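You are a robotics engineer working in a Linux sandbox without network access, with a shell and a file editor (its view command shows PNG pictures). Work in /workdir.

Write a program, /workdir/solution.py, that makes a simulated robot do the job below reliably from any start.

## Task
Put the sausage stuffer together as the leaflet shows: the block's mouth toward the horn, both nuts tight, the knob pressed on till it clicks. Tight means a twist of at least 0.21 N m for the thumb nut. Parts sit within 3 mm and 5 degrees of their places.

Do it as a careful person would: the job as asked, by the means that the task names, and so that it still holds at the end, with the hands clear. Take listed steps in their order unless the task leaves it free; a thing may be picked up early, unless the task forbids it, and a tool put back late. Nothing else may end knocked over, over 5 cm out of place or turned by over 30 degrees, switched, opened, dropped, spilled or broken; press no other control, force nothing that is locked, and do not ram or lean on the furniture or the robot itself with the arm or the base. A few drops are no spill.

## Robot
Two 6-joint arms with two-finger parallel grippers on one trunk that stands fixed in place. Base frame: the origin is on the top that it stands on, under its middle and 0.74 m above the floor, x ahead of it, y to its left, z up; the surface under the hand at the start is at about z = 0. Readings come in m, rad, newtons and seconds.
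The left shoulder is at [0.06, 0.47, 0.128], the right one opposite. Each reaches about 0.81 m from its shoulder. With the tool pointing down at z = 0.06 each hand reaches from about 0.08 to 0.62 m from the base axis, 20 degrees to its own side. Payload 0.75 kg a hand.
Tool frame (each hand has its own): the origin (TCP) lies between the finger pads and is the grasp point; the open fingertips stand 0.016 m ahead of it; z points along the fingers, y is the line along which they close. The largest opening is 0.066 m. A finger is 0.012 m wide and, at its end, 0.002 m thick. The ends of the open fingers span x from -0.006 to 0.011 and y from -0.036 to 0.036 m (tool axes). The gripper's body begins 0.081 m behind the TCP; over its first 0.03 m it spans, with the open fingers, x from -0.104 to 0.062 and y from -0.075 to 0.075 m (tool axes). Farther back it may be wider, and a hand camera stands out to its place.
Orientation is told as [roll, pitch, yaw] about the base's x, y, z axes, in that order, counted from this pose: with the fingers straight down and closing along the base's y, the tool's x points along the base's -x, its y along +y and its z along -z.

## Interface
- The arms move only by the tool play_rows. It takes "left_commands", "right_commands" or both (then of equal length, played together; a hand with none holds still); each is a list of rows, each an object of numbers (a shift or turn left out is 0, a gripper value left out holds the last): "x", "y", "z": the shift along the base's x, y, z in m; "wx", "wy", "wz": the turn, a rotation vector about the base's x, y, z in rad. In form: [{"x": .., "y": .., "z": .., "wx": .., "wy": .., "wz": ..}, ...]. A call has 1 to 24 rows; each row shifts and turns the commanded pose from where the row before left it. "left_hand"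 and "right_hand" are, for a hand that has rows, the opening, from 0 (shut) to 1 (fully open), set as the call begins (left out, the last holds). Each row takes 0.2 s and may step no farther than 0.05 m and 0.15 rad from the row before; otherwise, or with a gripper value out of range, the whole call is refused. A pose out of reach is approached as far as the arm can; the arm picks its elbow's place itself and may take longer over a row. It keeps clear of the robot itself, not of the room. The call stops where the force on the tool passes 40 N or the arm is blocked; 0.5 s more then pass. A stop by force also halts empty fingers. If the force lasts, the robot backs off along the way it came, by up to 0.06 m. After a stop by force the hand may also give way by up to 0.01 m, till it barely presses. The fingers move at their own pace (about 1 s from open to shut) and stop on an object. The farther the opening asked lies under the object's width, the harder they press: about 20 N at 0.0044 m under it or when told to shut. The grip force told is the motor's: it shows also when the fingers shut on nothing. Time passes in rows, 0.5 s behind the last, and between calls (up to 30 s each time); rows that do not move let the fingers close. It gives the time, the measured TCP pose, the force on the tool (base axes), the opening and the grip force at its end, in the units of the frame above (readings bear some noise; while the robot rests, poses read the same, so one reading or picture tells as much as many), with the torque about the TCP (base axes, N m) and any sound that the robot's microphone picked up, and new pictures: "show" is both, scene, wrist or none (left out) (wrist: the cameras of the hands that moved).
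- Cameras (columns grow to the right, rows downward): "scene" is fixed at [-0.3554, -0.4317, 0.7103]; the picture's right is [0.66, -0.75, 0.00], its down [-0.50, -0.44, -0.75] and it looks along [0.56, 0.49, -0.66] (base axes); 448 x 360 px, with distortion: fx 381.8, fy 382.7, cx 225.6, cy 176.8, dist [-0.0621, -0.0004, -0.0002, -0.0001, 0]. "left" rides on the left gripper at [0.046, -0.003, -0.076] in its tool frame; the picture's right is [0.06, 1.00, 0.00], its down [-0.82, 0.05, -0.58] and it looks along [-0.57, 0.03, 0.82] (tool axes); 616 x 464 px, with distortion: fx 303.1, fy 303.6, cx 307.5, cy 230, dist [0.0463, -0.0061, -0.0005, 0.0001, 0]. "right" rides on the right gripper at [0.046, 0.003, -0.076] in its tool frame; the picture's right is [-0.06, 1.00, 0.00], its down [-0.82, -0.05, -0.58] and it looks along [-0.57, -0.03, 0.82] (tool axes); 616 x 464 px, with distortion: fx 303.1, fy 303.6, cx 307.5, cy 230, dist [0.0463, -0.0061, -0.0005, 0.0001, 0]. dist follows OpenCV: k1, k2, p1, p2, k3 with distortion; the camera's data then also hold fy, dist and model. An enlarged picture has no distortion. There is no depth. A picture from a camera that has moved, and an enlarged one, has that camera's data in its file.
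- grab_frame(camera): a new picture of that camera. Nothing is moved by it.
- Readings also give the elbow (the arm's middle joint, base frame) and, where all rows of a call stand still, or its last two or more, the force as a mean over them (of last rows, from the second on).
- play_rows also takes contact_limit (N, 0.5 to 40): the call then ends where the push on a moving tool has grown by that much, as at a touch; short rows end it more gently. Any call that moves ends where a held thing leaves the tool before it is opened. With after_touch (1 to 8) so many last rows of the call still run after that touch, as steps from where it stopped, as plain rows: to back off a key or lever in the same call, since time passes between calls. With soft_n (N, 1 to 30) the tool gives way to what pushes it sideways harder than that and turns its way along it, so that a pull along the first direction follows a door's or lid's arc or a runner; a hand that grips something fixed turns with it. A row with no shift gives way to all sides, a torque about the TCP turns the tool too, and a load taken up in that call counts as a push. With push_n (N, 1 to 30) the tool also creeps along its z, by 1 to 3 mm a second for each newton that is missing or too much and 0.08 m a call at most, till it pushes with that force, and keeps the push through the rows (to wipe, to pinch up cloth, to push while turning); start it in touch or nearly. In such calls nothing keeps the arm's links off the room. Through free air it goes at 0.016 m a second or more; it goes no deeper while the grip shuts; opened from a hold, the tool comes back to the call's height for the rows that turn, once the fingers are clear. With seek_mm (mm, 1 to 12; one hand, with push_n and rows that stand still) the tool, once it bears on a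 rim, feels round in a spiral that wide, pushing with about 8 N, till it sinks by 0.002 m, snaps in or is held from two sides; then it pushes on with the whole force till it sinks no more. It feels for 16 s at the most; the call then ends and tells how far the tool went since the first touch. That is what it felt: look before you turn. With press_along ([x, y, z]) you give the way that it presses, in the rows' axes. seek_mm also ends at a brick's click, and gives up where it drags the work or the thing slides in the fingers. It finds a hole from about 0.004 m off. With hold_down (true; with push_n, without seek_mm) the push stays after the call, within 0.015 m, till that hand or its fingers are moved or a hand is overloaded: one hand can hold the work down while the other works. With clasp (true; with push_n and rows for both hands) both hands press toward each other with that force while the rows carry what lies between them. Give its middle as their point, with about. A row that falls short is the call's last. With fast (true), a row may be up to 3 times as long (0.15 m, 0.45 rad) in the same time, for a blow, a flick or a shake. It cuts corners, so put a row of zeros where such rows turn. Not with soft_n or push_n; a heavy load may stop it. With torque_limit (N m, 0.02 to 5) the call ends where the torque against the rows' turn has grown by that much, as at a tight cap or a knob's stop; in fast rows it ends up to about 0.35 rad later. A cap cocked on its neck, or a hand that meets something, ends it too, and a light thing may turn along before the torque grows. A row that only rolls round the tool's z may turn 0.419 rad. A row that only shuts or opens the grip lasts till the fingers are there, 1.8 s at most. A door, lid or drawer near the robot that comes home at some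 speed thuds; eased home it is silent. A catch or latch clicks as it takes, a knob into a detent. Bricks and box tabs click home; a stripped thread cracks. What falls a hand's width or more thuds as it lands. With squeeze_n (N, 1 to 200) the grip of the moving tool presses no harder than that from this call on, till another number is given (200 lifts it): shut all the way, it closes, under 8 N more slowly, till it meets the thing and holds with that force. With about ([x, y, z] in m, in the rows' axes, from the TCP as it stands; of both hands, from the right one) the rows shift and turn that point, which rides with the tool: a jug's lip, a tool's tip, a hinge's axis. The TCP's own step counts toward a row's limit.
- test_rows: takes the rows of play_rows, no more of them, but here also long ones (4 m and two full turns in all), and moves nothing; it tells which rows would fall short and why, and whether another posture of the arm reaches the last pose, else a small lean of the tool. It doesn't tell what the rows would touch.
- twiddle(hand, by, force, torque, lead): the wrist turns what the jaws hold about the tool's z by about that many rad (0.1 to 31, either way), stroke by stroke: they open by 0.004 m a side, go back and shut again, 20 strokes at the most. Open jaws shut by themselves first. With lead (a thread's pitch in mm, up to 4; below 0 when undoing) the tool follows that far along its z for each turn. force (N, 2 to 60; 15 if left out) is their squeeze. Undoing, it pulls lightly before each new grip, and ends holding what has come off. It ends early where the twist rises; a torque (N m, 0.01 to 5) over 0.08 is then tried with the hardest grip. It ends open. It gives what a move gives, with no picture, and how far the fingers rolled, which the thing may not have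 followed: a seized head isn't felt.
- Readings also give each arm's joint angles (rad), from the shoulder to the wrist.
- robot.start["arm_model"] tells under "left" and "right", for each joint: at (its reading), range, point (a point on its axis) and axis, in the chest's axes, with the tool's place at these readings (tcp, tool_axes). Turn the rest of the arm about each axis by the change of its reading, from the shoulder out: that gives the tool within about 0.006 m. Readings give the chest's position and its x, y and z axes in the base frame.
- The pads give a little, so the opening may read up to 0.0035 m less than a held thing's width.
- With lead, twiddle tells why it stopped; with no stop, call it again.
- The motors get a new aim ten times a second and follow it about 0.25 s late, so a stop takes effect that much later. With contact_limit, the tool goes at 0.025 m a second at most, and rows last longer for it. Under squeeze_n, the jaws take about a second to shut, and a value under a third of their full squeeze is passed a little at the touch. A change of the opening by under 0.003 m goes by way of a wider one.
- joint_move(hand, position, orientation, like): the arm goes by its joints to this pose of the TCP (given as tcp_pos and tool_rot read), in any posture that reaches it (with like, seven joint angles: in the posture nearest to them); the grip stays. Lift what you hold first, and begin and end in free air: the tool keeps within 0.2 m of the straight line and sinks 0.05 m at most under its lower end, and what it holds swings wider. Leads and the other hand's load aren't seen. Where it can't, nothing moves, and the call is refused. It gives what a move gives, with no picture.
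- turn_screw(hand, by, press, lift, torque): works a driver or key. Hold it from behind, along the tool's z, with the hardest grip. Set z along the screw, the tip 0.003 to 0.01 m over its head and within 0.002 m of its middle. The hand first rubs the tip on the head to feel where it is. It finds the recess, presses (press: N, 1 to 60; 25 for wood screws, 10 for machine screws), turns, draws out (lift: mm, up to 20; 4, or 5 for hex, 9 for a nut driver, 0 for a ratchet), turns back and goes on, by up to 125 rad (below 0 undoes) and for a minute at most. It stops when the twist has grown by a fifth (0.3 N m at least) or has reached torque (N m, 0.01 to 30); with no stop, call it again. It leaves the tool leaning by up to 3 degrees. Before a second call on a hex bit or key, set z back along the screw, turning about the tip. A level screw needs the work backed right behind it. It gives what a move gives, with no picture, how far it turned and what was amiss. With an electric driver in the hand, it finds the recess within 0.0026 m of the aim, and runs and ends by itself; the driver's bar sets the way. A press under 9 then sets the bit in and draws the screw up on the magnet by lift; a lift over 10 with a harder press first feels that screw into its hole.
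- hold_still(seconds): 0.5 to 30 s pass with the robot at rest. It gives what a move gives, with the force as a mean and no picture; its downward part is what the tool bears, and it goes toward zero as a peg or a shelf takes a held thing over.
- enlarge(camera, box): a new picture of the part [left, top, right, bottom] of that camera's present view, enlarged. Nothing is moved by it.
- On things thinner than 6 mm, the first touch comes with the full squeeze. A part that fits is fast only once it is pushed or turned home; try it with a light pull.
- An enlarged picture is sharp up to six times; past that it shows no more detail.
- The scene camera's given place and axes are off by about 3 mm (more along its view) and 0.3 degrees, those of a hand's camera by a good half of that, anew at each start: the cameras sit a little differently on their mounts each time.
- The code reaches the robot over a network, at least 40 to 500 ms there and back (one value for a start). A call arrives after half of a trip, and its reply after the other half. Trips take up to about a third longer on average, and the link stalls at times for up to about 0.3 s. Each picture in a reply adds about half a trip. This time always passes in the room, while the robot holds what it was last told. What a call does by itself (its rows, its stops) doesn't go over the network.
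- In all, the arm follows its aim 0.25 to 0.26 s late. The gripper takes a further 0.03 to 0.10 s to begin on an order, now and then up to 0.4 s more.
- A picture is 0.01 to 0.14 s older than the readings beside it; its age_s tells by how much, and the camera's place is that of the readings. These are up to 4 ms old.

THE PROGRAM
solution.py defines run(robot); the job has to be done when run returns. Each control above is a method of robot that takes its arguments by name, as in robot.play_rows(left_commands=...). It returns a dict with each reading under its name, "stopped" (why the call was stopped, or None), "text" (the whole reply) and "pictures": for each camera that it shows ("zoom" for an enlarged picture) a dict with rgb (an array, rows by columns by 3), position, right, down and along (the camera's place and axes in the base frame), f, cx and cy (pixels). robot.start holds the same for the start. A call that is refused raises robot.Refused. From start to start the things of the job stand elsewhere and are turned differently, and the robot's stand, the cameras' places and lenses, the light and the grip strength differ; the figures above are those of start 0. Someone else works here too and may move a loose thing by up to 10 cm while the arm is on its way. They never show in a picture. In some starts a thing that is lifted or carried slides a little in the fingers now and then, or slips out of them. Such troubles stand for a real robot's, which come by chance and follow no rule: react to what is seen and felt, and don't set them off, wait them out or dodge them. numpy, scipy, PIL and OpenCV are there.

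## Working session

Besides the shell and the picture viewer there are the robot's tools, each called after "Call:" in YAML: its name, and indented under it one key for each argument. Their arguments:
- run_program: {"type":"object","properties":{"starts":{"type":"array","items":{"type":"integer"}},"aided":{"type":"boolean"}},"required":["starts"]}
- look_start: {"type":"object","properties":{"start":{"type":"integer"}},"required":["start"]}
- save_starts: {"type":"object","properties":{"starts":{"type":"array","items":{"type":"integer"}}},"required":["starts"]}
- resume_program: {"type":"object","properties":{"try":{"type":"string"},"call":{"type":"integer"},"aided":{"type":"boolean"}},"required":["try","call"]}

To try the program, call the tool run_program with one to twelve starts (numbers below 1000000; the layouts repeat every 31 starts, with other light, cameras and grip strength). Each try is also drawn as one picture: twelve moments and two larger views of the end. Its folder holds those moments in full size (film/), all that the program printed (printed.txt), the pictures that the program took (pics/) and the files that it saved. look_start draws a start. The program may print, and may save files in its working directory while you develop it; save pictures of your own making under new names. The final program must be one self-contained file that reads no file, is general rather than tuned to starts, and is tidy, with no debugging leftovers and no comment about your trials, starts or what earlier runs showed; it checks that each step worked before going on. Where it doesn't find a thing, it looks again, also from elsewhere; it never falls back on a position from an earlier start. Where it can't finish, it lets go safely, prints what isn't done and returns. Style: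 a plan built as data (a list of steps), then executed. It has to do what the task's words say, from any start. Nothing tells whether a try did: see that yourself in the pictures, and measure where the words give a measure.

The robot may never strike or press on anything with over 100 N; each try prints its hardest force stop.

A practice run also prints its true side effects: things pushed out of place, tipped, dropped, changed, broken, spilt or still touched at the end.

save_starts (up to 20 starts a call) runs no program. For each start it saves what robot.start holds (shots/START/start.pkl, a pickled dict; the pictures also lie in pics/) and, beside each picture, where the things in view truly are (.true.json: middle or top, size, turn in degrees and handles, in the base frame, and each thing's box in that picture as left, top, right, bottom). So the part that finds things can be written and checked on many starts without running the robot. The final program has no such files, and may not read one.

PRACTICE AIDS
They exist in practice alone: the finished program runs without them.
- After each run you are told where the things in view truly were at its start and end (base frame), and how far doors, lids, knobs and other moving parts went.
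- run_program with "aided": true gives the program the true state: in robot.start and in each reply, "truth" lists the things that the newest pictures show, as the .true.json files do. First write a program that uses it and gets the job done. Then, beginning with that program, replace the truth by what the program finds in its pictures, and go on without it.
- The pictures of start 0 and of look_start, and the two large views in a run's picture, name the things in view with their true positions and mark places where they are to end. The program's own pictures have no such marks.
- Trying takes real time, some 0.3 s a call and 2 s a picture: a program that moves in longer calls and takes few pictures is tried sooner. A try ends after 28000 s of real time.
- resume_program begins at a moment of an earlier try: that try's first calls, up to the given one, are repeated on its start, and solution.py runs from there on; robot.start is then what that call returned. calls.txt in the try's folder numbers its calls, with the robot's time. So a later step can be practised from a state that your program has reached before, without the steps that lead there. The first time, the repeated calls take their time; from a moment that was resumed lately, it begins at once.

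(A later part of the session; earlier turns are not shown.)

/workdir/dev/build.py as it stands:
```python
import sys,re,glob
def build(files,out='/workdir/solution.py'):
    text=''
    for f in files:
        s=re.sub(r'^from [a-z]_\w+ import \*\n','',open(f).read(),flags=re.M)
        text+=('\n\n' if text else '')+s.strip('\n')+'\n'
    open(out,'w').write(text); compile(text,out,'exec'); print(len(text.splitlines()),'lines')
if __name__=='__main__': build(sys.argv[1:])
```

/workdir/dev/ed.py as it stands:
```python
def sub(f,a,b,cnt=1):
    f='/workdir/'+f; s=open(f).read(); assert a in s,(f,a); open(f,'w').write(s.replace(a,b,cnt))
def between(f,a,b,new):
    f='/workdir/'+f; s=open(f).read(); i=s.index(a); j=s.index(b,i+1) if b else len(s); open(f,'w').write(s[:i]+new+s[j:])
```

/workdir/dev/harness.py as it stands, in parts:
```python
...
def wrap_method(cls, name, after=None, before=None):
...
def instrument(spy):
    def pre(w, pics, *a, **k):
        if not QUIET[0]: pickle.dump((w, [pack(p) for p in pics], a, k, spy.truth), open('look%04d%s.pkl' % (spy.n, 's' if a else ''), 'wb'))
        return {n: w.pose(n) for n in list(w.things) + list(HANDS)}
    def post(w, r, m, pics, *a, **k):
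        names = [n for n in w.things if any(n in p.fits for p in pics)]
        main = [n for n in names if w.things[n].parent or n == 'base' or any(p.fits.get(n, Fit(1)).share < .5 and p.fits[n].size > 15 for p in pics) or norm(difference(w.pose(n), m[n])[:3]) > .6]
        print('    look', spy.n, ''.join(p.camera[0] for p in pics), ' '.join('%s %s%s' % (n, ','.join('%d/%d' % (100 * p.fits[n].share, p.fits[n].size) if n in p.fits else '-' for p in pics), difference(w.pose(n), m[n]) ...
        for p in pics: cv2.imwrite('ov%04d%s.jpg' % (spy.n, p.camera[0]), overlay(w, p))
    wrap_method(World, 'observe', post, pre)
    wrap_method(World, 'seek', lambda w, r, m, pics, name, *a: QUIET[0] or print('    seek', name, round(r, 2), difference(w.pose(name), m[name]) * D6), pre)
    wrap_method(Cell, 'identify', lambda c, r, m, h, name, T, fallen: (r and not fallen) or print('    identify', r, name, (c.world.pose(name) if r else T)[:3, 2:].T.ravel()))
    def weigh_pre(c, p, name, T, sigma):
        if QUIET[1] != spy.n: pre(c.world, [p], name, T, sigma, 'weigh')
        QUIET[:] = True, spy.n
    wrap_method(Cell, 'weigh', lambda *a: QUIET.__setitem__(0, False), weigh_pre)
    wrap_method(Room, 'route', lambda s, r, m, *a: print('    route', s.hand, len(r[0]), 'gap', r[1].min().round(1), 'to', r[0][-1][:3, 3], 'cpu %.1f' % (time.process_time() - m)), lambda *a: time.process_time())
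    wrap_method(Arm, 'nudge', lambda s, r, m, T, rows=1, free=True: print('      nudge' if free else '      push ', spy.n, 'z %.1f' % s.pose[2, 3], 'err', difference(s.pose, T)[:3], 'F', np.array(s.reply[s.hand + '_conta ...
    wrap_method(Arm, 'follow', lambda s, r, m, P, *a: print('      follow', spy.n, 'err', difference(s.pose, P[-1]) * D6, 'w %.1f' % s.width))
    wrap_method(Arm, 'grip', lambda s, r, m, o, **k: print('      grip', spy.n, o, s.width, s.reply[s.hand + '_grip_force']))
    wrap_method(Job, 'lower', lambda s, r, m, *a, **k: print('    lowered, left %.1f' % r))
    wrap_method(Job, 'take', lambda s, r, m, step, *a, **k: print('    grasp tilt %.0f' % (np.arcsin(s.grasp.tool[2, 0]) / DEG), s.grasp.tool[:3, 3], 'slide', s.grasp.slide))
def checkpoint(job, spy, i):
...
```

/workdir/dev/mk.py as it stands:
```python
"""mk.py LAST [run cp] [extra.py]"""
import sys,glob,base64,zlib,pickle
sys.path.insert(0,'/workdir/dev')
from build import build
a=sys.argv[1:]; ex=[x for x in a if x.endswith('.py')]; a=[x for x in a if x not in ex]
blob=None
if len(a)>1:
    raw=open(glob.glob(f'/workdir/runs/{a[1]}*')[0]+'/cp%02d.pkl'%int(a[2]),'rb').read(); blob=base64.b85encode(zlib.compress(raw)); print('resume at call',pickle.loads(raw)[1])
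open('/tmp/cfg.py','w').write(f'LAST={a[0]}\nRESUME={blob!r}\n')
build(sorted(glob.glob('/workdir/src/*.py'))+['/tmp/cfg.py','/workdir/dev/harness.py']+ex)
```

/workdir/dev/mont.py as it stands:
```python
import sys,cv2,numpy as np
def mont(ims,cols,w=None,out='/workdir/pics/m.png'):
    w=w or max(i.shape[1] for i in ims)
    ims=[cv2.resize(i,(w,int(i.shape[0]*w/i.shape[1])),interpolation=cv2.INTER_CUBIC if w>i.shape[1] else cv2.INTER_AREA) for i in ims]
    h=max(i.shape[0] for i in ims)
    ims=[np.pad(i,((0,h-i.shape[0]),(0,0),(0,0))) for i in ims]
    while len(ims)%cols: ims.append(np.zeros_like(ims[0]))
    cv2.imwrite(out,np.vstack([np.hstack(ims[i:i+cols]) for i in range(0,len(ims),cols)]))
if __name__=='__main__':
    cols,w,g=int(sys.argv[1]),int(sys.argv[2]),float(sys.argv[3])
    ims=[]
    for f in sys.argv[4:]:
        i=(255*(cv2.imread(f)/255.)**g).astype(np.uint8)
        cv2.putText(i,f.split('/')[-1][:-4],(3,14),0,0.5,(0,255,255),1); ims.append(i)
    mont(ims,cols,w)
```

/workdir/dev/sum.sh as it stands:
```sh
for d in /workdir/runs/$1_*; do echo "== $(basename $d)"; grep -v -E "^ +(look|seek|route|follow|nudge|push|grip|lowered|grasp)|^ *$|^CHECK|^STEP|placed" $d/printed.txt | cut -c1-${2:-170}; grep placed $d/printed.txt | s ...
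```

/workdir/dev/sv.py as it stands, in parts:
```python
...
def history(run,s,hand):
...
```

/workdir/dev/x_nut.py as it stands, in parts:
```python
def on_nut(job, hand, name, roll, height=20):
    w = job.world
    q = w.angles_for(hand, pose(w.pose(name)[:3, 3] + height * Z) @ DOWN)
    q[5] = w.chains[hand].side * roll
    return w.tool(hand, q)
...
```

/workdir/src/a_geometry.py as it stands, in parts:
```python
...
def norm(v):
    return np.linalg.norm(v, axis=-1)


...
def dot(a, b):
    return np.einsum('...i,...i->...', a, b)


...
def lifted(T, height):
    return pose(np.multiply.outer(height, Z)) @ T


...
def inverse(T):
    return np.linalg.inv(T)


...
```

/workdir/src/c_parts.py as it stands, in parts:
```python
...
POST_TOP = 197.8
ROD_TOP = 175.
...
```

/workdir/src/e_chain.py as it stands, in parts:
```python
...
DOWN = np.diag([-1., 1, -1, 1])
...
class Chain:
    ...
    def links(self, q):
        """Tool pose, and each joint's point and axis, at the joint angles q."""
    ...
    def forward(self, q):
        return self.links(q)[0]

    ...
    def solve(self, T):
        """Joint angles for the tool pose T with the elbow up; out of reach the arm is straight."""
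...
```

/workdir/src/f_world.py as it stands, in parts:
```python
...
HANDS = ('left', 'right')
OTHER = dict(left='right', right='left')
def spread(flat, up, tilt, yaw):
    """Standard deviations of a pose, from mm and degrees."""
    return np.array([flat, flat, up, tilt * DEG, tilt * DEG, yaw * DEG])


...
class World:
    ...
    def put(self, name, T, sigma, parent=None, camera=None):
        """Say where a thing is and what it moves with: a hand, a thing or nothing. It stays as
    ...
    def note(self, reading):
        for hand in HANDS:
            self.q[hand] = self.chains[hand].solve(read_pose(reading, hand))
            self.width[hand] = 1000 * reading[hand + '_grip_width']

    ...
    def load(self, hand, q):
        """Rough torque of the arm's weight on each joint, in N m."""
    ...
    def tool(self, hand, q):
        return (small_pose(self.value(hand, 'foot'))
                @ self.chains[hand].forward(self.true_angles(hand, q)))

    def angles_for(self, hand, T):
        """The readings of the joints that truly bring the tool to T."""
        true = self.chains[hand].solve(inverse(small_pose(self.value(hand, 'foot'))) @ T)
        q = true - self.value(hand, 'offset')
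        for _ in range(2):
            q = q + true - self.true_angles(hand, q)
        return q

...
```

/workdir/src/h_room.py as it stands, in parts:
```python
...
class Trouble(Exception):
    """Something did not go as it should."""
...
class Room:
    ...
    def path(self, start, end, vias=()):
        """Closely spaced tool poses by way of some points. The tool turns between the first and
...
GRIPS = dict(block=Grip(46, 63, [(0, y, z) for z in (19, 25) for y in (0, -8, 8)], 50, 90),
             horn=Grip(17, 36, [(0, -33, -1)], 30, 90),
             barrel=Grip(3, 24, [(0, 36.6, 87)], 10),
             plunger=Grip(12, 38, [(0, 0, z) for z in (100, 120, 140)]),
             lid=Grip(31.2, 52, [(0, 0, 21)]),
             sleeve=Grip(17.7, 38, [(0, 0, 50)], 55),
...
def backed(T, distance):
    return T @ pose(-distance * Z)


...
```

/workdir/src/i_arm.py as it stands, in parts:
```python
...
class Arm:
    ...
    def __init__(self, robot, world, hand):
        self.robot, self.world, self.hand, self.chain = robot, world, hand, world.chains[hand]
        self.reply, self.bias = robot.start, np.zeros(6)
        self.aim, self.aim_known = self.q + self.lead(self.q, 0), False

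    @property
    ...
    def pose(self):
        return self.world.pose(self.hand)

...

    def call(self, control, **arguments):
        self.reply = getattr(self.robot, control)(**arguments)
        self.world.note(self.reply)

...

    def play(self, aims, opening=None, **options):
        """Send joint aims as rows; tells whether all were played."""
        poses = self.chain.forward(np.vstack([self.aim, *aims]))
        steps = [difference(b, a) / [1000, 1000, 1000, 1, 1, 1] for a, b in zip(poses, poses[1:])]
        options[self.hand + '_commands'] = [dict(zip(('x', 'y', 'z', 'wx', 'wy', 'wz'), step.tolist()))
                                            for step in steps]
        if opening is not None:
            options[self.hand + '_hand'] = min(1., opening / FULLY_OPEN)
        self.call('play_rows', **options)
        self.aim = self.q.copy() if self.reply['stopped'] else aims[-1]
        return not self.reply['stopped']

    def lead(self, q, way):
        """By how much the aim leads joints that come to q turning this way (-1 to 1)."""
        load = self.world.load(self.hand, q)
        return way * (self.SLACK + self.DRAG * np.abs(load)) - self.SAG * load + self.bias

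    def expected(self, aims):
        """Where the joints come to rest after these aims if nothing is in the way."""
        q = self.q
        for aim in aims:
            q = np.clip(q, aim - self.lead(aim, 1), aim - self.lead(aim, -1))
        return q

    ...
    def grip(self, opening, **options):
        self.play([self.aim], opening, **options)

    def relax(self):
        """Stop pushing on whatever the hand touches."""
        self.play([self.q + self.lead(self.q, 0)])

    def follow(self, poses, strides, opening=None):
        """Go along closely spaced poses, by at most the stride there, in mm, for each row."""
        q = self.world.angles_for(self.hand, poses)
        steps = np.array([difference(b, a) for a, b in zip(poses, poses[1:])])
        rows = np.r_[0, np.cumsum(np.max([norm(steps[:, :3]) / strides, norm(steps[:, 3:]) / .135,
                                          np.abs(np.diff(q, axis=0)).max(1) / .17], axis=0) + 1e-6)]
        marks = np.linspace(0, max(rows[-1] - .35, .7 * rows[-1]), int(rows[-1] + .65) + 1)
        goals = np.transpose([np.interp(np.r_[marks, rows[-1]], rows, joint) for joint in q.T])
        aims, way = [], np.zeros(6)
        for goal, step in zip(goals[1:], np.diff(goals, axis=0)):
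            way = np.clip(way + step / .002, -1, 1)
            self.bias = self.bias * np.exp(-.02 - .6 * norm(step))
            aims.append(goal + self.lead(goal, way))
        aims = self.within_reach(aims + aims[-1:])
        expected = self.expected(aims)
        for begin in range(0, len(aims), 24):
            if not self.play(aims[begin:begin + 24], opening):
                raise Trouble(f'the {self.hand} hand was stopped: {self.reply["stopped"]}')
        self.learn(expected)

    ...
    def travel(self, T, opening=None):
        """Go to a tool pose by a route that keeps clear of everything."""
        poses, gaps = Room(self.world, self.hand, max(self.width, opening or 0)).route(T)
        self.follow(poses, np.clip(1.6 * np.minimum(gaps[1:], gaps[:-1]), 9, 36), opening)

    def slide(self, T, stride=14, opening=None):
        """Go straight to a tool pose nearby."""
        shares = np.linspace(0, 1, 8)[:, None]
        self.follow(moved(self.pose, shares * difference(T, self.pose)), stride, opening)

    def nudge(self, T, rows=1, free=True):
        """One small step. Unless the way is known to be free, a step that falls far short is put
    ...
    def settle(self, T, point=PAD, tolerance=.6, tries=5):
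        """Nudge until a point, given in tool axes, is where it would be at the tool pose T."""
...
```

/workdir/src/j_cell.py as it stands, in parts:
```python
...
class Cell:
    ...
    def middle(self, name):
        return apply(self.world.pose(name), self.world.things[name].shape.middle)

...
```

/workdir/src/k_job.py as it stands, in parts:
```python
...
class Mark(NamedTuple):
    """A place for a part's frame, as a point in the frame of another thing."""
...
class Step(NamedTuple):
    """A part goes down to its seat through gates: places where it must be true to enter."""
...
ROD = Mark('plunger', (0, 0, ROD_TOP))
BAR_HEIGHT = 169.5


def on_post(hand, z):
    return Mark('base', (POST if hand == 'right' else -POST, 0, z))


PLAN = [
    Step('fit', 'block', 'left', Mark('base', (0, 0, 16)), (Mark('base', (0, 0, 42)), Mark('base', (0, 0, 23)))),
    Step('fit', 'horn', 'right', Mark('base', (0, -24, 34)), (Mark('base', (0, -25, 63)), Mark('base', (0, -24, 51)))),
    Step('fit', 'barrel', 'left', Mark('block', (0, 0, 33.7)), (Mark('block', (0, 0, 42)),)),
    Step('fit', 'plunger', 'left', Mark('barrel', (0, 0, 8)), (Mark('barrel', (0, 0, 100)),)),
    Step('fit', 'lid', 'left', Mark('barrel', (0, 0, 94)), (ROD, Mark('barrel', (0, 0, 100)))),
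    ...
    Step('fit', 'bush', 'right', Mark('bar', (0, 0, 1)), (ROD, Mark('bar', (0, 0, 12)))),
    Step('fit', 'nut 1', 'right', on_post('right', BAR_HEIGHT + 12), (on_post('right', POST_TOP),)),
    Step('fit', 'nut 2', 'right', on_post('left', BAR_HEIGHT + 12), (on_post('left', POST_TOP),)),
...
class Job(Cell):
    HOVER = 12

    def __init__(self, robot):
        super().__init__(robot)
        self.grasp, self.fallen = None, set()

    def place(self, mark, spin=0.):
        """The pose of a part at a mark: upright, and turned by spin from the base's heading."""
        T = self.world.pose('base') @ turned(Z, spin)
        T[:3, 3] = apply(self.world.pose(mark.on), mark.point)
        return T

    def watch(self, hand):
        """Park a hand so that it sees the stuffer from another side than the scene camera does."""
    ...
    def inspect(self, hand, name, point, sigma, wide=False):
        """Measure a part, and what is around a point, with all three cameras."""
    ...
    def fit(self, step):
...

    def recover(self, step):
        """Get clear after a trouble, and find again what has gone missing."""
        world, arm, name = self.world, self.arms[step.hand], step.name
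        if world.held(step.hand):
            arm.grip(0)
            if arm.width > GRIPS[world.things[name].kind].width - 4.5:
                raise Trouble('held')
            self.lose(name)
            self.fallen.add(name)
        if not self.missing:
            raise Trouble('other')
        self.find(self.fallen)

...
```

```bash
cd /workdir; cat > dev/sv2.py <<'EOF'
import sys; sys.path.insert(0,'/workdir/dev')
from sv import *
np.set_printoptions(formatter={'float':lambda v:'%7.2f'%v})
for run,s in (('012_start3',3),('012_start5',5),('012_start0',0)):
  for hand in HANDS:
    w,ch,H=history(run,s,hand); L=[];Tq=[];Ld=[];N=[]
    for n,Cs,q0,q1,r in H:
        T,p,a=ch.links(q1); F=np.array(r[hand+'_contact_force']); M=np.array(r[hand+'_torque'])
        Tq.append(dot(a,np.cross((T[:3,3]-p)/1000,F)+M)); L.append((ch.solve(Cs[-1])-q1)*1000); Ld.append(w.load(hand,q1)); N.append(len(Cs))
    L,Tq,Ld,N=map(np.array,(L,Tq,Ld,N)); out=[]
    for j in range(6):
        A=np.c_[Tq[:,j],Ld[:,j],np.ones(len(L))]; c=np.linalg.solve(A.T@A+np.diag([0,.01,.01]),A.T@L[:,j]); res=L[:,j]-A@c
        out.append(np.r_[c,L[:,j].std(),res.std(),np.diff(res)[N[1:]<4].std()/1.41])
    print(run,hand,len(L)); print(np.array(out).T)
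EOF
python3 dev/sv2.py
```

```text
012_start3 left 94
[[  -0.91   -3.37   -2.34   -1.87    0.61  -60.17]
 [   0.00   -2.22   -3.76  -13.54   -0.91    7.16]
 [   0.05   -1.46    0.39    0.53    0.75   -0.27]
 [   3.36   12.94    8.28    3.39    5.90    4.91]
 [   3.35   10.47    6.16    2.82    5.79    4.18]
 [   2.09    7.57    3.67    2.06    3.77    2.88]]
012_start3 right 140
[[  -0.19   -2.73   -2.19   -4.60    0.87  -38.98]
 [   0.00   -3.11   -6.37   -7.00   -4.75   27.63]
 [   1.05    4.82   12.28   -0.10   -1.70    0.47]
 [   2.61   14.13    8.71    3.59    5.55    4.38]
 [   2.61   11.82    6.18    3.19    5.17    4.17]
 [   1.51    9.08    5.62    2.29    4.57    2.50]]
012_start5 left 100
[[  -0.96   -3.43   -2.27   -3.35    0.53  -56.89]
 [   0.00   -2.71   -4.25  -12.44    1.19   14.37]
 [   1.45   -1.66    6.64    0.27   -3.21    0.32]
 [   3.41   12.03    6.98    4.14    4.86    5.87]
 [   3.39    8.67    4.38    3.87    4.79    5.41]
 [   1.44    6.27    3.69    2.90    3.63    3.78]]
012_start5 right 144
[[  -0.46   -2.52   -2.30    1.24    0.81   -3.14]
 [   0.00   -3.06   -1.82  -13.43   -8.85   25.42]
 [   0.13    2.60   -3.17    1.44   -0.07    1.04]
 [   2.01   13.45    8.42    3.95    5.03    3.97]
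 [   1.98   11.50    5.15    3.08    4.53    3.96]
 [   1.44    8.04    3.92    2.56    3.62    2.93]]
012_start0 left 96
[[   0.87   -3.87   -2.11   -4.40    0.40    4.86]
 [   0.00   -3.63   -5.32  -21.78   -1.75  -30.85]
 [  -1.96    4.23    9.09    0.14    0.31   -1.17]
 [   3.32   13.55    7.65    4.08    5.63    5.02]
 [   3.31    9.97    5.79    2.94    5.57    4.99]
 [   1.91    7.76    4.62    2.12    3.99    2.98]]
012_start0 right 69
[[   0.50   -3.94   -1.29   -3.16    0.13    8.49]
 [   0.00   -3.22   -0.26  -14.55   -2.11   27.00]
 [   1.51    2.82   -5.76   -0.54    0.53    1.09]
 [   2.89   14.03    7.98    4.63    5.39    4.85]
 [   2.84   10.21    7.29    3.15    5.37    4.81]
 [   1.49    6.41    4.54    2.62    3.76    3.55]]
```

```bash
cd /workdir; sed -n '/! 455/,/CHECKPOINT 23/p' runs/015_start5/printed.txt | cut -c1-150; python3 - <<'EOF'
import pickle
for n,name,k,r in pickle.load(open('/workdir/runs/015_start5/log.pkl','rb')):
    if 453<=n<=467 and 'time' in r: print(n,r['time'],r['right_tcp_pos'],r['right_joint angles'],[round(1000*sum(x[a] for x in k['right_commands']),1) for a in 'xyz'])
    if n==455: print(r['text'][:200], r['text'][-300:]); print(r.keys())
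EOF
```

```text
      ! 455 play_rows ['stopped in row 3 (right hand): the torque grew by the amount asked; the commanded pose is now the measured one'] 
   roll 0.00 t 616.3 tq -0.056 [-92.0, 39.0] F [2.8, 9.2, 4.3] lag [0.0 0.0 0.0 0.0 0.0 0.0] q6 -2.742 w 30.4 7.4
      grip 456 46 46.4 0.0
   roll -2.80 t 618.3 tq -0.028 [-92.0, 39.0] F [0.2, -2.7, -1.4] lag [0.1 -0.4 0.2 -4.4 -6.2 9.6] q6 -2.810 w 46.4 0.0
    look 460 rls base 96/37,97/15,65/16 barrel 98/1,-,86/10 plunger -,99/62,90/45 lid 99/26,99/32,61/16 horn 73/14,-,- sleeve 1 -,99/7,99/24 bar 78/80
nut [63.7 0.4 181.8] bar [-0.9 0.7 169.6] in tool [0.4 0.5 21.5]
      nudge 461 z 205.9 err [0.0 -1.8 3.6] F [1.6 2.2 -5.4] w 46.4
      nudge 462 z 207.0 err [-0.3 -0.4 4.7] F [-1.2 -4.2 -1.3] w 46.4
      nudge 463 z 206.5 err [-0.3 0.5 4.2] F [0.6 1.6 4.8] w 46.4
      nudge 464 z 205.0 err [-0.6 0.1 2.7] F [0.9 1.9 3.5] w 46.4
      nudge 465 z 204.7 err [-0.4 0.0 2.4] F [0.0 2.4 5.7] w 46.4
      grip 467 0 29.6 33.3
CHECKPOINT 23 call 467 t 627.2 cpu 4
453 613.3 [0.1899, -0.0402, 0.2024] [1.293, 0.351, 0.0, 1.178, -0.037, 1.663, -2.8] [-0.3, 2.3, -3.2]
454 615.2 [0.1904, -0.041, 0.2029] [1.292, 0.351, 0.0, 1.176, -0.037, 1.667, -2.8] [0.0, 0.0, 0.0]
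455 616.3 [0.1911, -0.0399, 0.2029] [1.292, 0.351, 0.0, 1.176, -0.037, 1.66, -2.745] [0.0, 0.0, -0.0]
time: 616.3
left_tcp_pos: [0.2373, 0.192, 0.2667]
left_tool_rot: [0.031, -0.696, -1.967]
left_contact_force: [0.5, 0.2, 0.5]
left_torque: [0.01, 0.02, 0.01]
left_grip_width: 0.0656
left_grip_force: 0. 2, -0.3169, 0.3891]
right joints allow a turn about the tool's z of: [5.76, -0.175]
chest position: [0.0001, -0.0002, 0.1281]
chest axes: [[1.0, 0.0, 0.0], [0.0, 1.0, 0.0], [0.0, 0.0, 1.0]]
stopped in row 3 (right hand): the torque grew by the amount asked; the commanded pose is now the measured one
dict_keys(['stopped', 'text', 'time', 'left_tcp_pos', 'left_tool_rot', 'left_contact_force', 'left_torque', 'left_grip_width', 'left_grip_force', 'left_joint angles', 'left_elbow', 'right_tcp_pos', 'right_tool_rot', 'right_contact_force', 'right_torque', 'right_grip_width', 'right_grip_force', 'right_joint angles', 'right_elbow', "right joints allow a turn about the tool's z of", 'chest position', 'chest axes', 'stopped in row 3 (right hand)'])
456 617.4 [0.1909, -0.041, 0.2029] [1.292, 0.351, 0.0, 1.176, -0.037, 1.665, -2.751] [0.0, 0.0, 0.0]
457 618.3 [0.19, -0.0408, 0.2028] [1.292, 0.351, 0.0, 1.176, -0.033, 1.665, -2.81] [0.0, 0.0, 0.0]
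461 621.4 [0.1901, -0.0419, 0.2051] [1.292, 0.346, 0.0, 1.176, -0.033, 1.669, -2.812] [-1.3, -1.8, 12.6]
462 622.3 [0.1898, -0.0405, 0.2061] [1.293, 0.344, 0.0, 1.176, -0.035, 1.662, -2.808] [-0.3, 3.2, -13.4]
463 623.2 [0.1898, -0.0396, 0.2056] [1.293, 0.346, 0.0, 1.176, -0.035, 1.66, -2.803] [1.2, -0.4, -0.9]
464 624.1 [0.1895, -0.04, 0.2042] [1.293, 0.349, 0.0, 1.176, -0.035, 1.662, -2.803] [0.3, -0.9, -2.6]
465 625.0 [0.1897, -0.0401, 0.2039] [1.293, 0.349, 0.0, 1.176, -0.035, 1.662, -2.803] [0.6, 0.5, -0.8]
466 625.9 [0.1897, -0.0411, 0.2038] [1.293, 0.349, 0.0, 1.176, -0.035, 1.667, -2.803] [-1.5, 0.1, 9.7]
467 627.2 [0.1901, -0.0413, 0.204] [1.292, 0.347, 0.0, 1.178, -0.037, 1.665, -2.803] [0.0, 0.0, 0.0]
```

```bash
cd /workdir; cat > /tmp/e.py <<'EOF'
import sys; sys.path.insert(0,'/workdir/dev')
from ed import *
f='src/i_arm.py'
sub(f,'''        self.reply, self.bias = robot.start, np.zeros(6)
        self.aim, self.aim_known = self.q + self.lead(self.q, 0), False
''','''        self.reply, self.bias = robot.start, np.zeros(6)
        self.aim, self.aim_known = self.resting_aim(), False
''')
between(f,'    def call(self','    def play(self','''    def call(self, control, aim, **arguments):
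        """Use a control that ends at an aim; tells whether it got there without being stopped."""
        self.reply = getattr(self.robot, control)(**arguments)
        self.world.note(self.reply)
        self.aim = self.resting_aim() if self.reply['stopped'] else aim
        self.aim_known &= not self.reply['stopped']
        return not self.reply['stopped']

    def reset_aim(self):
        """Rows only shift the robot's aim. A small move by the joints sets it to a known pose."""
        T = lifted(self.chain.forward(self.aim), 4)
        with contextlib.suppress(self.robot.Refused):
            if self.call('joint_move', self.chain.solve(T), hand=self.hand, position=(T[:3, 3] / 1000).tolist(),
                         orientation=Rotation.from_matrix((T @ DOWN)[:3, :3]).as_euler('xyz').tolist()):
                self.bias, self.aim_known = np.zeros(6), True

''')
sub(f,'''        self.call('play_rows', **options)
        self.aim = self.q.copy() if self.reply['stopped'] else aims[-1]
        return not self.reply['stopped']
''','''        return self.call('play_rows', aims[-1], **options)
''')
open('/workdir/'+f,'a').write('''
    def roll(self, end, stride=.4, **options):
        """Turn the last joint alone to an angle about the tool's z; tells whether it got there."""
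        aim = np.r_[self.aim[:5], self.chain.side * end]
        return self.play(np.linspace(self.aim, aim, int(norm(aim - self.aim) / stride) + 2)[1:], **options)

    def twist(self, wanted):
        """Roll on by small steps till the torque is as wanted or stops rising; gives the highest."""
        torques = []
        while len(torques) - np.argmax([0, *torques]) < 4 and max([0, *torques]) < wanted:
            aim = self.aim + np.r_[np.zeros(5), .05 * self.chain.side]
            self.play([aim] * 5)
            torques.append(-self.chain.forward(self.q)[:3, 2] @ self.reply[self.hand + '_torque'])
        return max(torques)
''')
f='src/k_job.py'
between(f,"    Step('fit', 'nut 1'",']\n\n# ---',"""    Step('fit', 'nut 1', 'right', on_post('right', THREAD_START), (on_post('right', POST_TOP),)),
    Step('tighten', 'nut 1', 'right', on_post('right', BAR_HEIGHT + 12)),
    Step('fit', 'nut 2', 'right', on_post('left', THREAD_START), (on_post('left', POST_TOP),)),
    Step('tighten', 'nut 2', 'left', on_post('left', BAR_HEIGHT + 12)),
    Step('fit', 'knob', 'right', Mark('plunger', (0, 0, ROD_TOP - 15)), (ROD,)),
""")
sub(f,'BAR_HEIGHT = 169.5\n','BAR_HEIGHT, THREAD_START = 169.5, 189.3\n')
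sub(f,'''    HOVER = 12
''','''    HOVER = 12
    STROKE, PITCH = 2.8, 1.25
    TWIST, ENOUGH_TWIST = .36, .28
''')
sub(f,'''    def recover(self''','''    def on_nut(self, step, roll):
        """The tool pose on a nut's axis with the wrist at a given roll."""
        q = self.world.angles_for(step.hand, pose(self.world.pose(step.name)[:3, 3] + 20 * Z) @ DOWN)
        return self.world.tool(step.hand, np.r_[q[:5], self.world.chains[step.hand].side * roll])

    def nut_gap(self, step):
        """Measure how far a nut stands above its seat."""
        if self.inspect(step.hand, step.name, self.middle(step.name), spread(.3, 1, 1, 1)) < .4:
            raise Trouble(f'the {step.name} is not seen on its post')
        return self.world.pose(step.name)[2, 3] - self.place(step.seat)[2, 3]

    def tighten(self, step):
        """Screw a nut down by strokes of the wrist, each from a new grip centred by eye."""
        world, name, arm = self.world, step.name, self.arms[step.hand]
        opening, snug = GRIPS['nut'].opening, False
        self.watch(OTHER[step.hand])
        arm.travel(lifted(self.on_nut(step, 0), 25), opening)
        self.nut_gap(step)
        arm.slide(self.on_nut(step, 0))
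        for _ in range(16):
            arm.roll(-self.STROKE)
            gap = self.nut_gap(step)
            arm.settle(self.on_nut(step, -self.STROKE), 12 * Z, .7)
            arm.relax()
            arm.grip(0)
            tight = snug and arm.twist(self.TWIST) > self.ENOUGH_TWIST
            snug = tight or not arm.roll(self.STROKE, .4 if gap > 2.5 else .14, torque_limit=.12)
            arm.relax()
            arm.grip(opening)
            if tight:
                break
            if not snug:
                world.put(name, lifted(world.pose(name), -self.PITCH * self.STROKE / np.pi), np.zeros(6), 'base')
        arm.slide(backed(arm.pose, 35))
        if not tight or self.nut_gap(step) > 2:
            raise Trouble(f'the {name} is not tight on the bar')

    def recover(self''')
f='src/i_arm.py'
sub(f,'self.play([self.q + self.lead(self.q, 0)])','self.play([self.resting_aim()])')
sub(f,'''    def expected(self''','''    def resting_aim(self):
        return self.q + self.lead(self.q, 0)

    def expected(self''')
sub('dev/harness.py',"    wrap_method(Job, 'lower'","""    wrap_method(Arm, 'twist', lambda s, r, m, *a: print('    twist', round(r, 2), 'q6 %.2f' % s.q[5], 'w', s.width))
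    wrap_method(Job, 'nut_gap', lambda s, r, m, step: print('      gap %.1f' % r, 'in tool', (inverse(s.world.pose(step.hand)) @ s.world.pose(step.name))[:3, 3]))
    wrap_method(Job, 'lower'""")
sub('dev/sum.sh','lowered|grasp','lowered|grasp|gap')
EOF
python3 /tmp/e.py; cat > dev/x_knob.py <<'EOF'
def extra(job):
    step = PLAN[13]; w = job.world; arm = job.arms['right']
    try: job.fit(step._replace(seat=Mark('plunger', (0, 0, ROD_TOP - 35))))
    except Trouble as e: print(e)
    def look():
        job.inspect('right', 'knob', job.middle('knob'), spread(1, 2, 1, 1), wide=True)
        print('knob', (inverse(w.pose('plunger')) @ w.pose('knob'))[:3, 3], 'in tool', (inverse(arm.pose) @ w.pose('knob'))[:3, 3], [(t['centre'], t['tilt'], t['foot_top_z']) for t in job.robot.truth if t['name'] in ('palm knob', 'plunger')])
    look(); arm.relax(); checkpoint(job, job.robot, 24)
    T = arm.pose
    for d in range(3, 31, 3):
        arm.nudge(lifted(T, -d), 2, free=False)
    look()
EOF
python3 dev/mk.py 13 012_start5 9 dev/x_knob.py
```

```text
resume at call 336
2069 lines
```

Call:
resume_program:
  try: "012_start5"
  call: 336
  aided: true

```text
start 5: the program ran to its end; ended at 581 s after 89 calls; force stops 0; side effects: stuffer nut1 is still touched; picture: runs/016_start5/film.png
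truly, at the start (base frame, m): stuffer base middle [0.165, 0.033, 0.1], turned -92.0 degrees; outlet block middle [0.075, 0.215, 0.031], turned 0.0 degrees; stuffing horn middle [0.065, -0.246, 0.027], turned 5.0 degrees; stuffer barrel middle [0.202, 0.325, 0.06], turned -90.0 degrees; plunger middle [0.202, 0.215, 0.098], turned -90.0 degrees; barrel lid middle [0.08, 0.325, 0.023], turned -90.0 degrees; spacer sleeve middle [0.236, -0.163, 0.04], turned -85.0 degrees; spacer sleeve middle [0.241, -0.228, 0.04], turned -85.0 degrees; cross bar middle [0.121, -0.248, 0.024], turned -85.0 degrees; guide bush middle [0.247, -0.298, 0.021], turned -85.0 degrees; thumb nut middle [0.176, -0.168, 0.019], turned 95.0 degrees; thumb nut middle [0.181, -0.233, 0.019], turned 95.0 degrees; palm knob middle [0.184, -0.303, 0.031], turned 95.0 degrees; sausage stuffer leaflet middle [0.422, 0.014, 0.133], turned -85.0 degrees; blue dish cloth middle [0.331, -0.522, 0.019], its own corners [[0.221, -0.568, 0.006], [0.315, -0.485, 0.001], [0.454, -0.451, 0.001], [0.329, -0.577, 0.001]], 34% lying open; fittings board middle [0.157, -0.245, 0.014], turned -85.0 degrees
truly, at the end (base frame, m): stuffer base middle [0.165, 0.033, 0.1], turned -92.0 degrees; outlet block middle [0.184, 0.032, 0.037], turned -92.0 degrees; stuffing horn middle [0.118, 0.035, 0.035], turned -92.0 degrees; stuffer barrel middle [0.185, 0.032, 0.1], turned -105.0 degrees; plunger middle [0.185, 0.033, 0.146], turned -107.0 degrees; barrel lid middle [0.185, 0.033, 0.157], turned -91.0 degrees; spacer sleeve middle [0.186, 0.096, 0.14], turned -153.0 degrees; spacer sleeve middle [0.182, -0.031, 0.14], turned -64.0 degrees; cross bar middle [0.184, 0.033, 0.177], turned -92.0 degrees; guide bush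 middle [0.185, 0.034, 0.184], turned -47.0 degrees; thumb nut middle [0.176, -0.168, 0.019], turned 95.0 degrees; thumb nut middle [0.181, -0.032, 0.194], turned -64.0 degrees; palm knob middle [0.184, -0.303, 0.031], turned 95.0 degrees; sausage stuffer leaflet middle [0.422, 0.014, 0.133], turned -85.0 degrees; fittings board middle [0.157, -0.245, 0.014], turned -85.0 degrees; barrel board middle [0.14, 0.27, 0.005], turned -90.0 degrees
```

```bash
cd /workdir; cat runs/016_start5/printed.txt | cut -c1-170 | sed '/CHECKPOINT 13/q' | grep -v -E "^ +(seek|route|look|nudge|grip|follow)" ; cat runs/016_start5/printed.txt | cut -c1-230 | sed -n '/CHECKPOINT 13/,$p' | grep -v -E "^ +(seek|route)"
```

```text
CHECKPOINT 9 call 336 t 0 cpu 1
STEP 9 fit nut 1
    grasp tilt 0 [1.5 2.6 23.0] slide 0
      push  349 z 219.5 err [-0.1 -0.4 4.6] F [3.9 14.9 6.6] w 29.6
      push  350 z 215.7 err [-0.1 -0.2 1.3] F [-0.2 -3.5 4.8] w 29.6
    lowered, left 1.3
      push  351 z 212.0 err [-0.3 -0.3 4.2] F [1.0 6.0 14.1] w 29.6
      push  352 z 211.9 err [-0.3 -0.3 4.1] F [3.4 10.8 4.9] w 29.6
      push  353 z 211.9 err [-0.3 -0.4 7.2] F [-1.5 -2.5 12.9] w 29.6
    lowered, left 4.1
  placed nut 1 [63.5 0.0 189.2]
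CHECKPOINT 10 call 359 t 484.1 cpu 8
STEP 10 tighten nut 1
      gap 7.7 in tool [-0.0 0.1 44.6]
      gap 7.6 in tool [0.1 -0.4 22.3]
      gap 6.7 in tool [0.6 -0.2 19.3]
      gap 5.5 in tool [1.1 -0.8 20.2]
      gap 4.4 in tool [-0.6 0.2 21.3]
      gap 3.3 in tool [0.9 0.2 21.0]
      gap 2.0 in tool [-0.2 0.4 21.4]
FAILED 425 Refused('the rows must be a list of 1 to 24 entries')
^^^^^^^^^^^^^^^^^^^^^^^^^^^^^^^^^^^^^^^^^^^^^^^^^^^^^^^^^^^^^^^^^^^
  File "solution.py", line 1418, in play
    return self.call('play_rows', aims[-1], **options)
           ~~~~~~~~~^^^^^^^^^^^^^^^^^^^^^^^^^^^^^^^^^^
  File "solution.py", line 1396, in call
    self.reply = getattr(self.robot, control)(**arguments)
                 ~~~~~~~~~~~~~~~~~~~~~~~~~~~~^^^^^^^^^^^^^
  File "solution.py", line 1967, in f
    s.n += 1; r = getattr(s.r, name)(**k); LOG.append((s.n, name, k, {a: b for a, b in r.items() if a not in ('pictures', 'truth')})); s.t = r.get('time', s.t); s.truth =
                  ~~~~~~~~~~~~~~~~~~^^^^^
           ~~~~~~~~~~~~^^
Refused: the rows must be a list of 1 to 24 entries

END t 581.0 cpu 20
                                                                                                                                                                          
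```

```bash
cd /workdir; cat > /tmp/e.py <<'EOF'
import sys; sys.path.insert(0,'/workdir/dev')
from ed import *
f='src/i_arm.py'
sub(f,'''        poses = self.chain.forward(np.vstack([self.aim, *aims]))
''','''        if len(aims) > 24:
            return self.play(aims[:24], opening, **options) and self.play(aims[24:], opening, **options)
        poses = self.chain.forward(np.vstack([self.aim, *aims]))
''')
sub(f,'''        for begin in range(0, len(aims), 24):
            if not self.play(aims[begin:begin + 24], opening):
                raise Trouble(f'the {self.hand} hand was stopped: {self.reply["stopped"]}')
''','''        if not self.play(aims, opening):
            raise Trouble(f'the {self.hand} hand was stopped: {self.reply["stopped"]}')
''')
EOF
python3 /tmp/e.py; python3 dev/mk.py 13 016_start5 10 dev/x_knob.py
```

```text
resume at call 359
2070 lines
```

Call:
resume_program:
  try: "016_start5"
  call: 359
  aided: true

```text
start 5: the program ran to its end; ended at 874 s after 269 calls; force stops 0; side effects: stuffer knob is still touched; picture: runs/017_start5/film.png
truly, at the start (base frame, m): stuffer base middle [0.165, 0.033, 0.1], turned -92.0 degrees; outlet block middle [0.075, 0.215, 0.031], turned 0.0 degrees; stuffing horn middle [0.065, -0.246, 0.027], turned 5.0 degrees; stuffer barrel middle [0.202, 0.325, 0.06], turned -90.0 degrees; plunger middle [0.202, 0.215, 0.098], turned -90.0 degrees; barrel lid middle [0.08, 0.325, 0.023], turned -90.0 degrees; spacer sleeve middle [0.236, -0.163, 0.04], turned -85.0 degrees; spacer sleeve middle [0.241, -0.228, 0.04], turned -85.0 degrees; cross bar middle [0.121, -0.248, 0.024], turned -85.0 degrees; guide bush middle [0.247, -0.298, 0.021], turned -85.0 degrees; thumb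 nut middle [0.176, -0.168, 0.019], turned 95.0 degrees; thumb nut middle [0.181, -0.233, 0.019], turned 95.0 degrees; palm knob middle [0.184, -0.303, 0.031], turned 95.0 degrees; sausage stuffer leaflet middle [0.422, 0.014, 0.133], turned -85.0 degrees; blue dish cloth middle [0.331, -0.522, 0.019], its own corners [[0.221, -0.568, 0.006], [0.315, -0.485, 0.001], [0.454, -0.451, 0.001], [0.329, -0.577, 0.001]], 34% lying open; fittings board middle [0.157, -0.245, 0.014], turned -85.0 degrees
truly, at the end (base frame, m): stuffer base middle [0.165, 0.033, 0.1], turned -92.0 degrees; outlet block middle [0.184, 0.032, 0.037], turned -92.0 degrees; stuffing horn middle [0.118, 0.036, 0.035], turned -92.0 degrees; stuffer barrel middle [0.184, 0.033, 0.1], turned -106.0 degrees; plunger middle [0.185, 0.034, 0.146], turned -111.0 degrees; barrel lid middle [0.185, 0.034, 0.157], turned -92.0 degrees; spacer sleeve middle [0.186, 0.096, 0.14], turned -153.0 degrees; spacer sleeve middle [0.182, -0.031, 0.14], turned -64.0 degrees; cross bar middle [0.184, 0.033, 0.177], turned -93.0 degrees; guide bush middle [0.185, 0.034, 0.184], turned -47.0 degrees; thumb nut middle [0.186, 0.096, 0.192], turned 12.0 degrees; thumb nut middle [0.181, -0.032, 0.192], turned 31.0 degrees; palm knob middle [0.186, 0.036, 0.238], turned 103.0 degrees; sausage stuffer leaflet middle [0.422, 0.014, 0.133], turned -85.0 degrees; barrel board middle [0.14, 0.27, 0.005], turned -90.0 degrees; fittings board middle [0.157, -0.245, 0.014], turned -86.0 degrees
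```

```bash
cd /workdir; cat runs/017_start5/printed.txt | cut -c1-170 | sed '/CHECKPOINT 13/q' | grep -v -E "^ +(seek|route|look|nudge|grip|follow)" ; cat runs/017_start5/printed.txt | cut -c1-230 | sed -n '/CHECKPOINT 13/,$p' | grep -v -E "^ +(seek|route)"
```

```text
CHECKPOINT 10 call 359 t 0 cpu 1
STEP 10 tighten nut 1
      gap 7.7 in tool [0.2 -0.2 45.0]
      gap 7.6 in tool [-0.5 -0.2 21.8]
      gap 6.8 in tool [0.4 0.1 20.9]
      gap 5.7 in tool [0.7 0.5 21.3]
      gap 4.5 in tool [-0.1 0.8 21.4]
      gap 3.4 in tool [0.2 0.3 20.1]
      gap 2.2 in tool [0.8 -0.3 20.4]
      gap 1.2 in tool [-0.4 0.5 20.5]
      ! 433 play_rows ['stopped in row 16 (right hand): the torque grew by the amount asked; the commanded pose is now the measured one'] 
      gap 0.3 in tool [0.8 0.6 19.0]
    twist 0.37 q6 -2.65 w 29.6
      gap 0.0 in tool [-2.1 0.9 54.3]
  placed nut 1 [63.8 0.2 181.5]
CHECKPOINT 11 call 455 t 628.2 cpu 16
STEP 11 fit nut 2
    grasp tilt -20 [-0.2 -0.6 23.4] slide 0
      push  471 z 221.1 err [-0.3 0.5 5.0] F [4.7 21.0 9.1] w 29.6
      push  472 z 221.0 err [-0.4 0.5 5.5] F [-4.0 -14.9 2.8] w 29.6
      push  473 z 220.7 err [-0.5 0.4 8.3] F [-0.4 3.2 15.3] w 29.6
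    lowered, left 5.2
      push  478 z 218.5 err [-1.0 -0.1 3.0] F [3.6 20.2 5.7] w 29.6
      push  479 z 215.6 err [-0.7 0.1 0.1] F [-1.2 -9.4 -2.5] w 29.6
    lowered, left 0.1
      push  480 z 212.7 err [-0.7 -0.3 3.8] F [3.0 19.2 9.3] w 29.6
      push  481 z 212.8 err [-0.7 -0.3 3.8] F [-2.7 -10.4 4.1] w 29.6
      push  482 z 212.8 err [-0.7 -0.3 6.7] F [0.9 5.9 16.3] w 29.6
    lowered, left 3.8
  placed nut 2 [-63.8 -0.1 189.1]
CHECKPOINT 12 call 488 t 671.3 cpu 23
STEP 12 tighten nut 2
      gap 7.7 in tool [-0.0 -0.9 45.7]
      gap 7.6 in tool [1.2 -0.4 17.7]
      gap 6.6 in tool [1.1 0.5 23.6]
      gap 5.6 in tool [-0.0 0.3 21.9]
      gap 4.4 in tool [1.5 0.0 20.1]
      gap 3.3 in tool [2.0 -0.6 19.8]
      gap 2.0 in tool [0.2 0.2 19.5]
      gap 1.0 in tool [0.2 0.2 20.4]
      ! 571 play_rows ['stopped in row 16 (left hand): the torque grew by the amount asked; the commanded pose is now the measured one'] 
      gap -0.0 in tool [1.1 -0.1 18.8]
    twist 0.36 q6 2.76 w 30.8
      gap 0.0 in tool [-0.3 1.4 54.4]
  placed nut 2 [-64.1 -0.0 181.5]
CHECKPOINT 13 call 589 t 822.2 cpu 38
CHECKPOINT 13 call 589 t 822.2 cpu 38
      follow 591 err [0.1 0.0 -1.2 -0.2 0.6 0.5] w 65.6
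    look 593 l base 66/49 block 10/0 barrel 71/33 plunger 94/22 lid 89/25 horn 33/30 sleeve 1 99/2 bar 72/50 bush 68/34 nut 1 31/19 nut 2 82/44 sleeve 2 96/28
      follow 594 err [-0.5 -0.2 -0.4 0.1 0.0 0.1] w 61.6
    look 595 r base 97/25 block 74/6 barrel 86/26
      follow 596 err [-0.2 0.3 -0.5 -0.3 -0.0 0.2] w 61.6
    look 597 r base 96/25 block 43/8 barrel 96/15
      grip 598 0 41.6 32.6
      follow 599 err [0.2 -0.6 0.2 0.3 0.1 0.2] w 41.6
    grasp tilt -15 [0.2 0.3 38.4] slide 0
    look 600 r knob 90/109[-0.2 -0.1 0.5 0.4 -0.3 0.0]
      follow 601 err [-0.9 -0.1 -0.9 -0.1 -0.1 0.1] w 41.6
    look 604 rls plunger 96/8,87/61,92/37 lid 99/49,-,62/8 sleeve 1 -,99/2,99/21 bar 94/46,70/34,92/79 bush 75/67,38/77,86/76 nut 1 -,8/59,80/76 nut 2 -,-,97/16 knob 57/109,50/51,56/72[0.4 0.4 -0.1 0.3 -0.7 0.0]
      nudge 605 z 273.7 err [-0.1 0.8 0.6] F [4.9 20.6 9.0] w 41.6
      nudge 606 z 274.2 err [-0.5 0.3 1.1] F [4.6 22.3 9.8] w 41.6
      push  607 z 265.5 err [-0.6 -0.6 0.4] F [4.4 20.9 8.7] w 41.6
    lowered, left 1.4
      push  608 z 257.0 err [-0.1 0.4 0.5] F [4.6 21.1 8.8] w 41.6
      push  609 z 254.9 err [-0.1 -0.5 6.9] F [2.7 14.6 8.0] w 41.6
      ! 610 play_rows ['heard: snap'] None
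      push  610 z 253.8 err [-1.5 1.4 7.9] F [-0.5 -1.9 8.1] w 41.6
      push  611 z 253.8 err [-1.2 1.1 9.0] F [2.0 11.6 18.6] w 41.6
    lowered, left 22.7
the knob sticks 19 mm above its seat
    look 614 rls base -,-,84/8 barrel -,-,87/11 plunger -,90/24,28/8 lid 99/55,91/17,49/16 sleeve 1 -,99/6,99/24 bar 74/51,76/49,92/85 bush 79/65,65/95,73/74 nut 1 -,40/43,78/62 nut 2 -,79/58,94/52 knob 51/111,63/53,56/73[0.5 -0.0
knob [-0.8 1.2 158.6] in tool [12.1 1.3 34.7] [([0.185, 0.034, 0.146], 1, [0.057, 0.234]), ([0.184, 0.035, 0.239], 1, [0.218, 0.259])]
CHECKPOINT 24 call 615 t 861.8 cpu 45
      push  616 z 253.9 err [-0.1 -0.2 2.9] F [4.2 18.5 8.2] w 41.6
      push  617 z 253.7 err [0.2 -0.3 5.7] F [1.6 8.6 11.1] w 41.6
      push  618 z 253.8 err [0.4 0.4 8.9] F [1.3 6.8 18.2] w 41.6
      push  619 z 253.7 err [0.6 0.3 11.8] F [0.6 5.3 17.3] w 41.6
      push  620 z 253.7 err [0.7 0.3 14.7] F [1.3 4.3 19.7] w 41.6
      push  621 z 253.6 err [0.9 0.4 17.7] F [1.0 3.8 21.2] w 41.6
      push  622 z 253.6 err [1.0 0.6 20.7] F [0.8 4.7 23.9] w 41.6
      push  623 z 253.5 err [1.2 0.7 23.6] F [2.8 5.4 25.4] w 41.2
      push  624 z 251.9 err [1.5 1.0 25.0] F [2.9 7.0 26.6] w 41.6
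      push  625 z 250.4 err [1.6 1.2 26.4] F [2.0 7.8 27.9] w 41.2
    look 628 rls base -,-,79/10 barrel -,-,90/11 plunger 91/2,97/24,47/8 lid 96/50,85/26,55/16 sleeve 1 -,99/7,99/24 bar 86/51,73/52,93/88 bush 81/75,62/96,86/79 nut 1 -,43/39,81/61 nut 2 -,85/64,95/55 knob 45/115,32/53,42/73[0.2 
knob [-0.5 3.1 159.0] in tool [12.6 1.5 30.4] [([0.185, 0.034, 0.146], 2, [0.057, 0.235]), ([0.186, 0.036, 0.238], 2, [0.217, 0.26])]
END t 872.7 cpu 47
                                                                                                                                                                                                                                      
```

```bash
cd /workdir; python3 - <<'EOF'
import pickle
for n,name,k,r in pickle.load(open('/workdir/runs/017_start5/log.pkl','rb')):
    if n==610: print({a:b for a,b in r.items() if not a.startswith(('left','right','text','chest'))})
EOF
grep -h "heard" runs/01[0-7]*/printed.txt | cut -c1-160; rm -f pics/m.png; python3 dev/mont.py 2 616 1 runs/017_start5/ov0604r.jpg runs/017_start5/ov0604l.jpg runs/017_start5/ov0604s.jpg runs/017_start5/ov0614l.jpg
```

```text
{'stopped': None, 'time': 857.4, 'heard': 'snap'}
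      ! 610 play_rows ['heard: snap'] None
```

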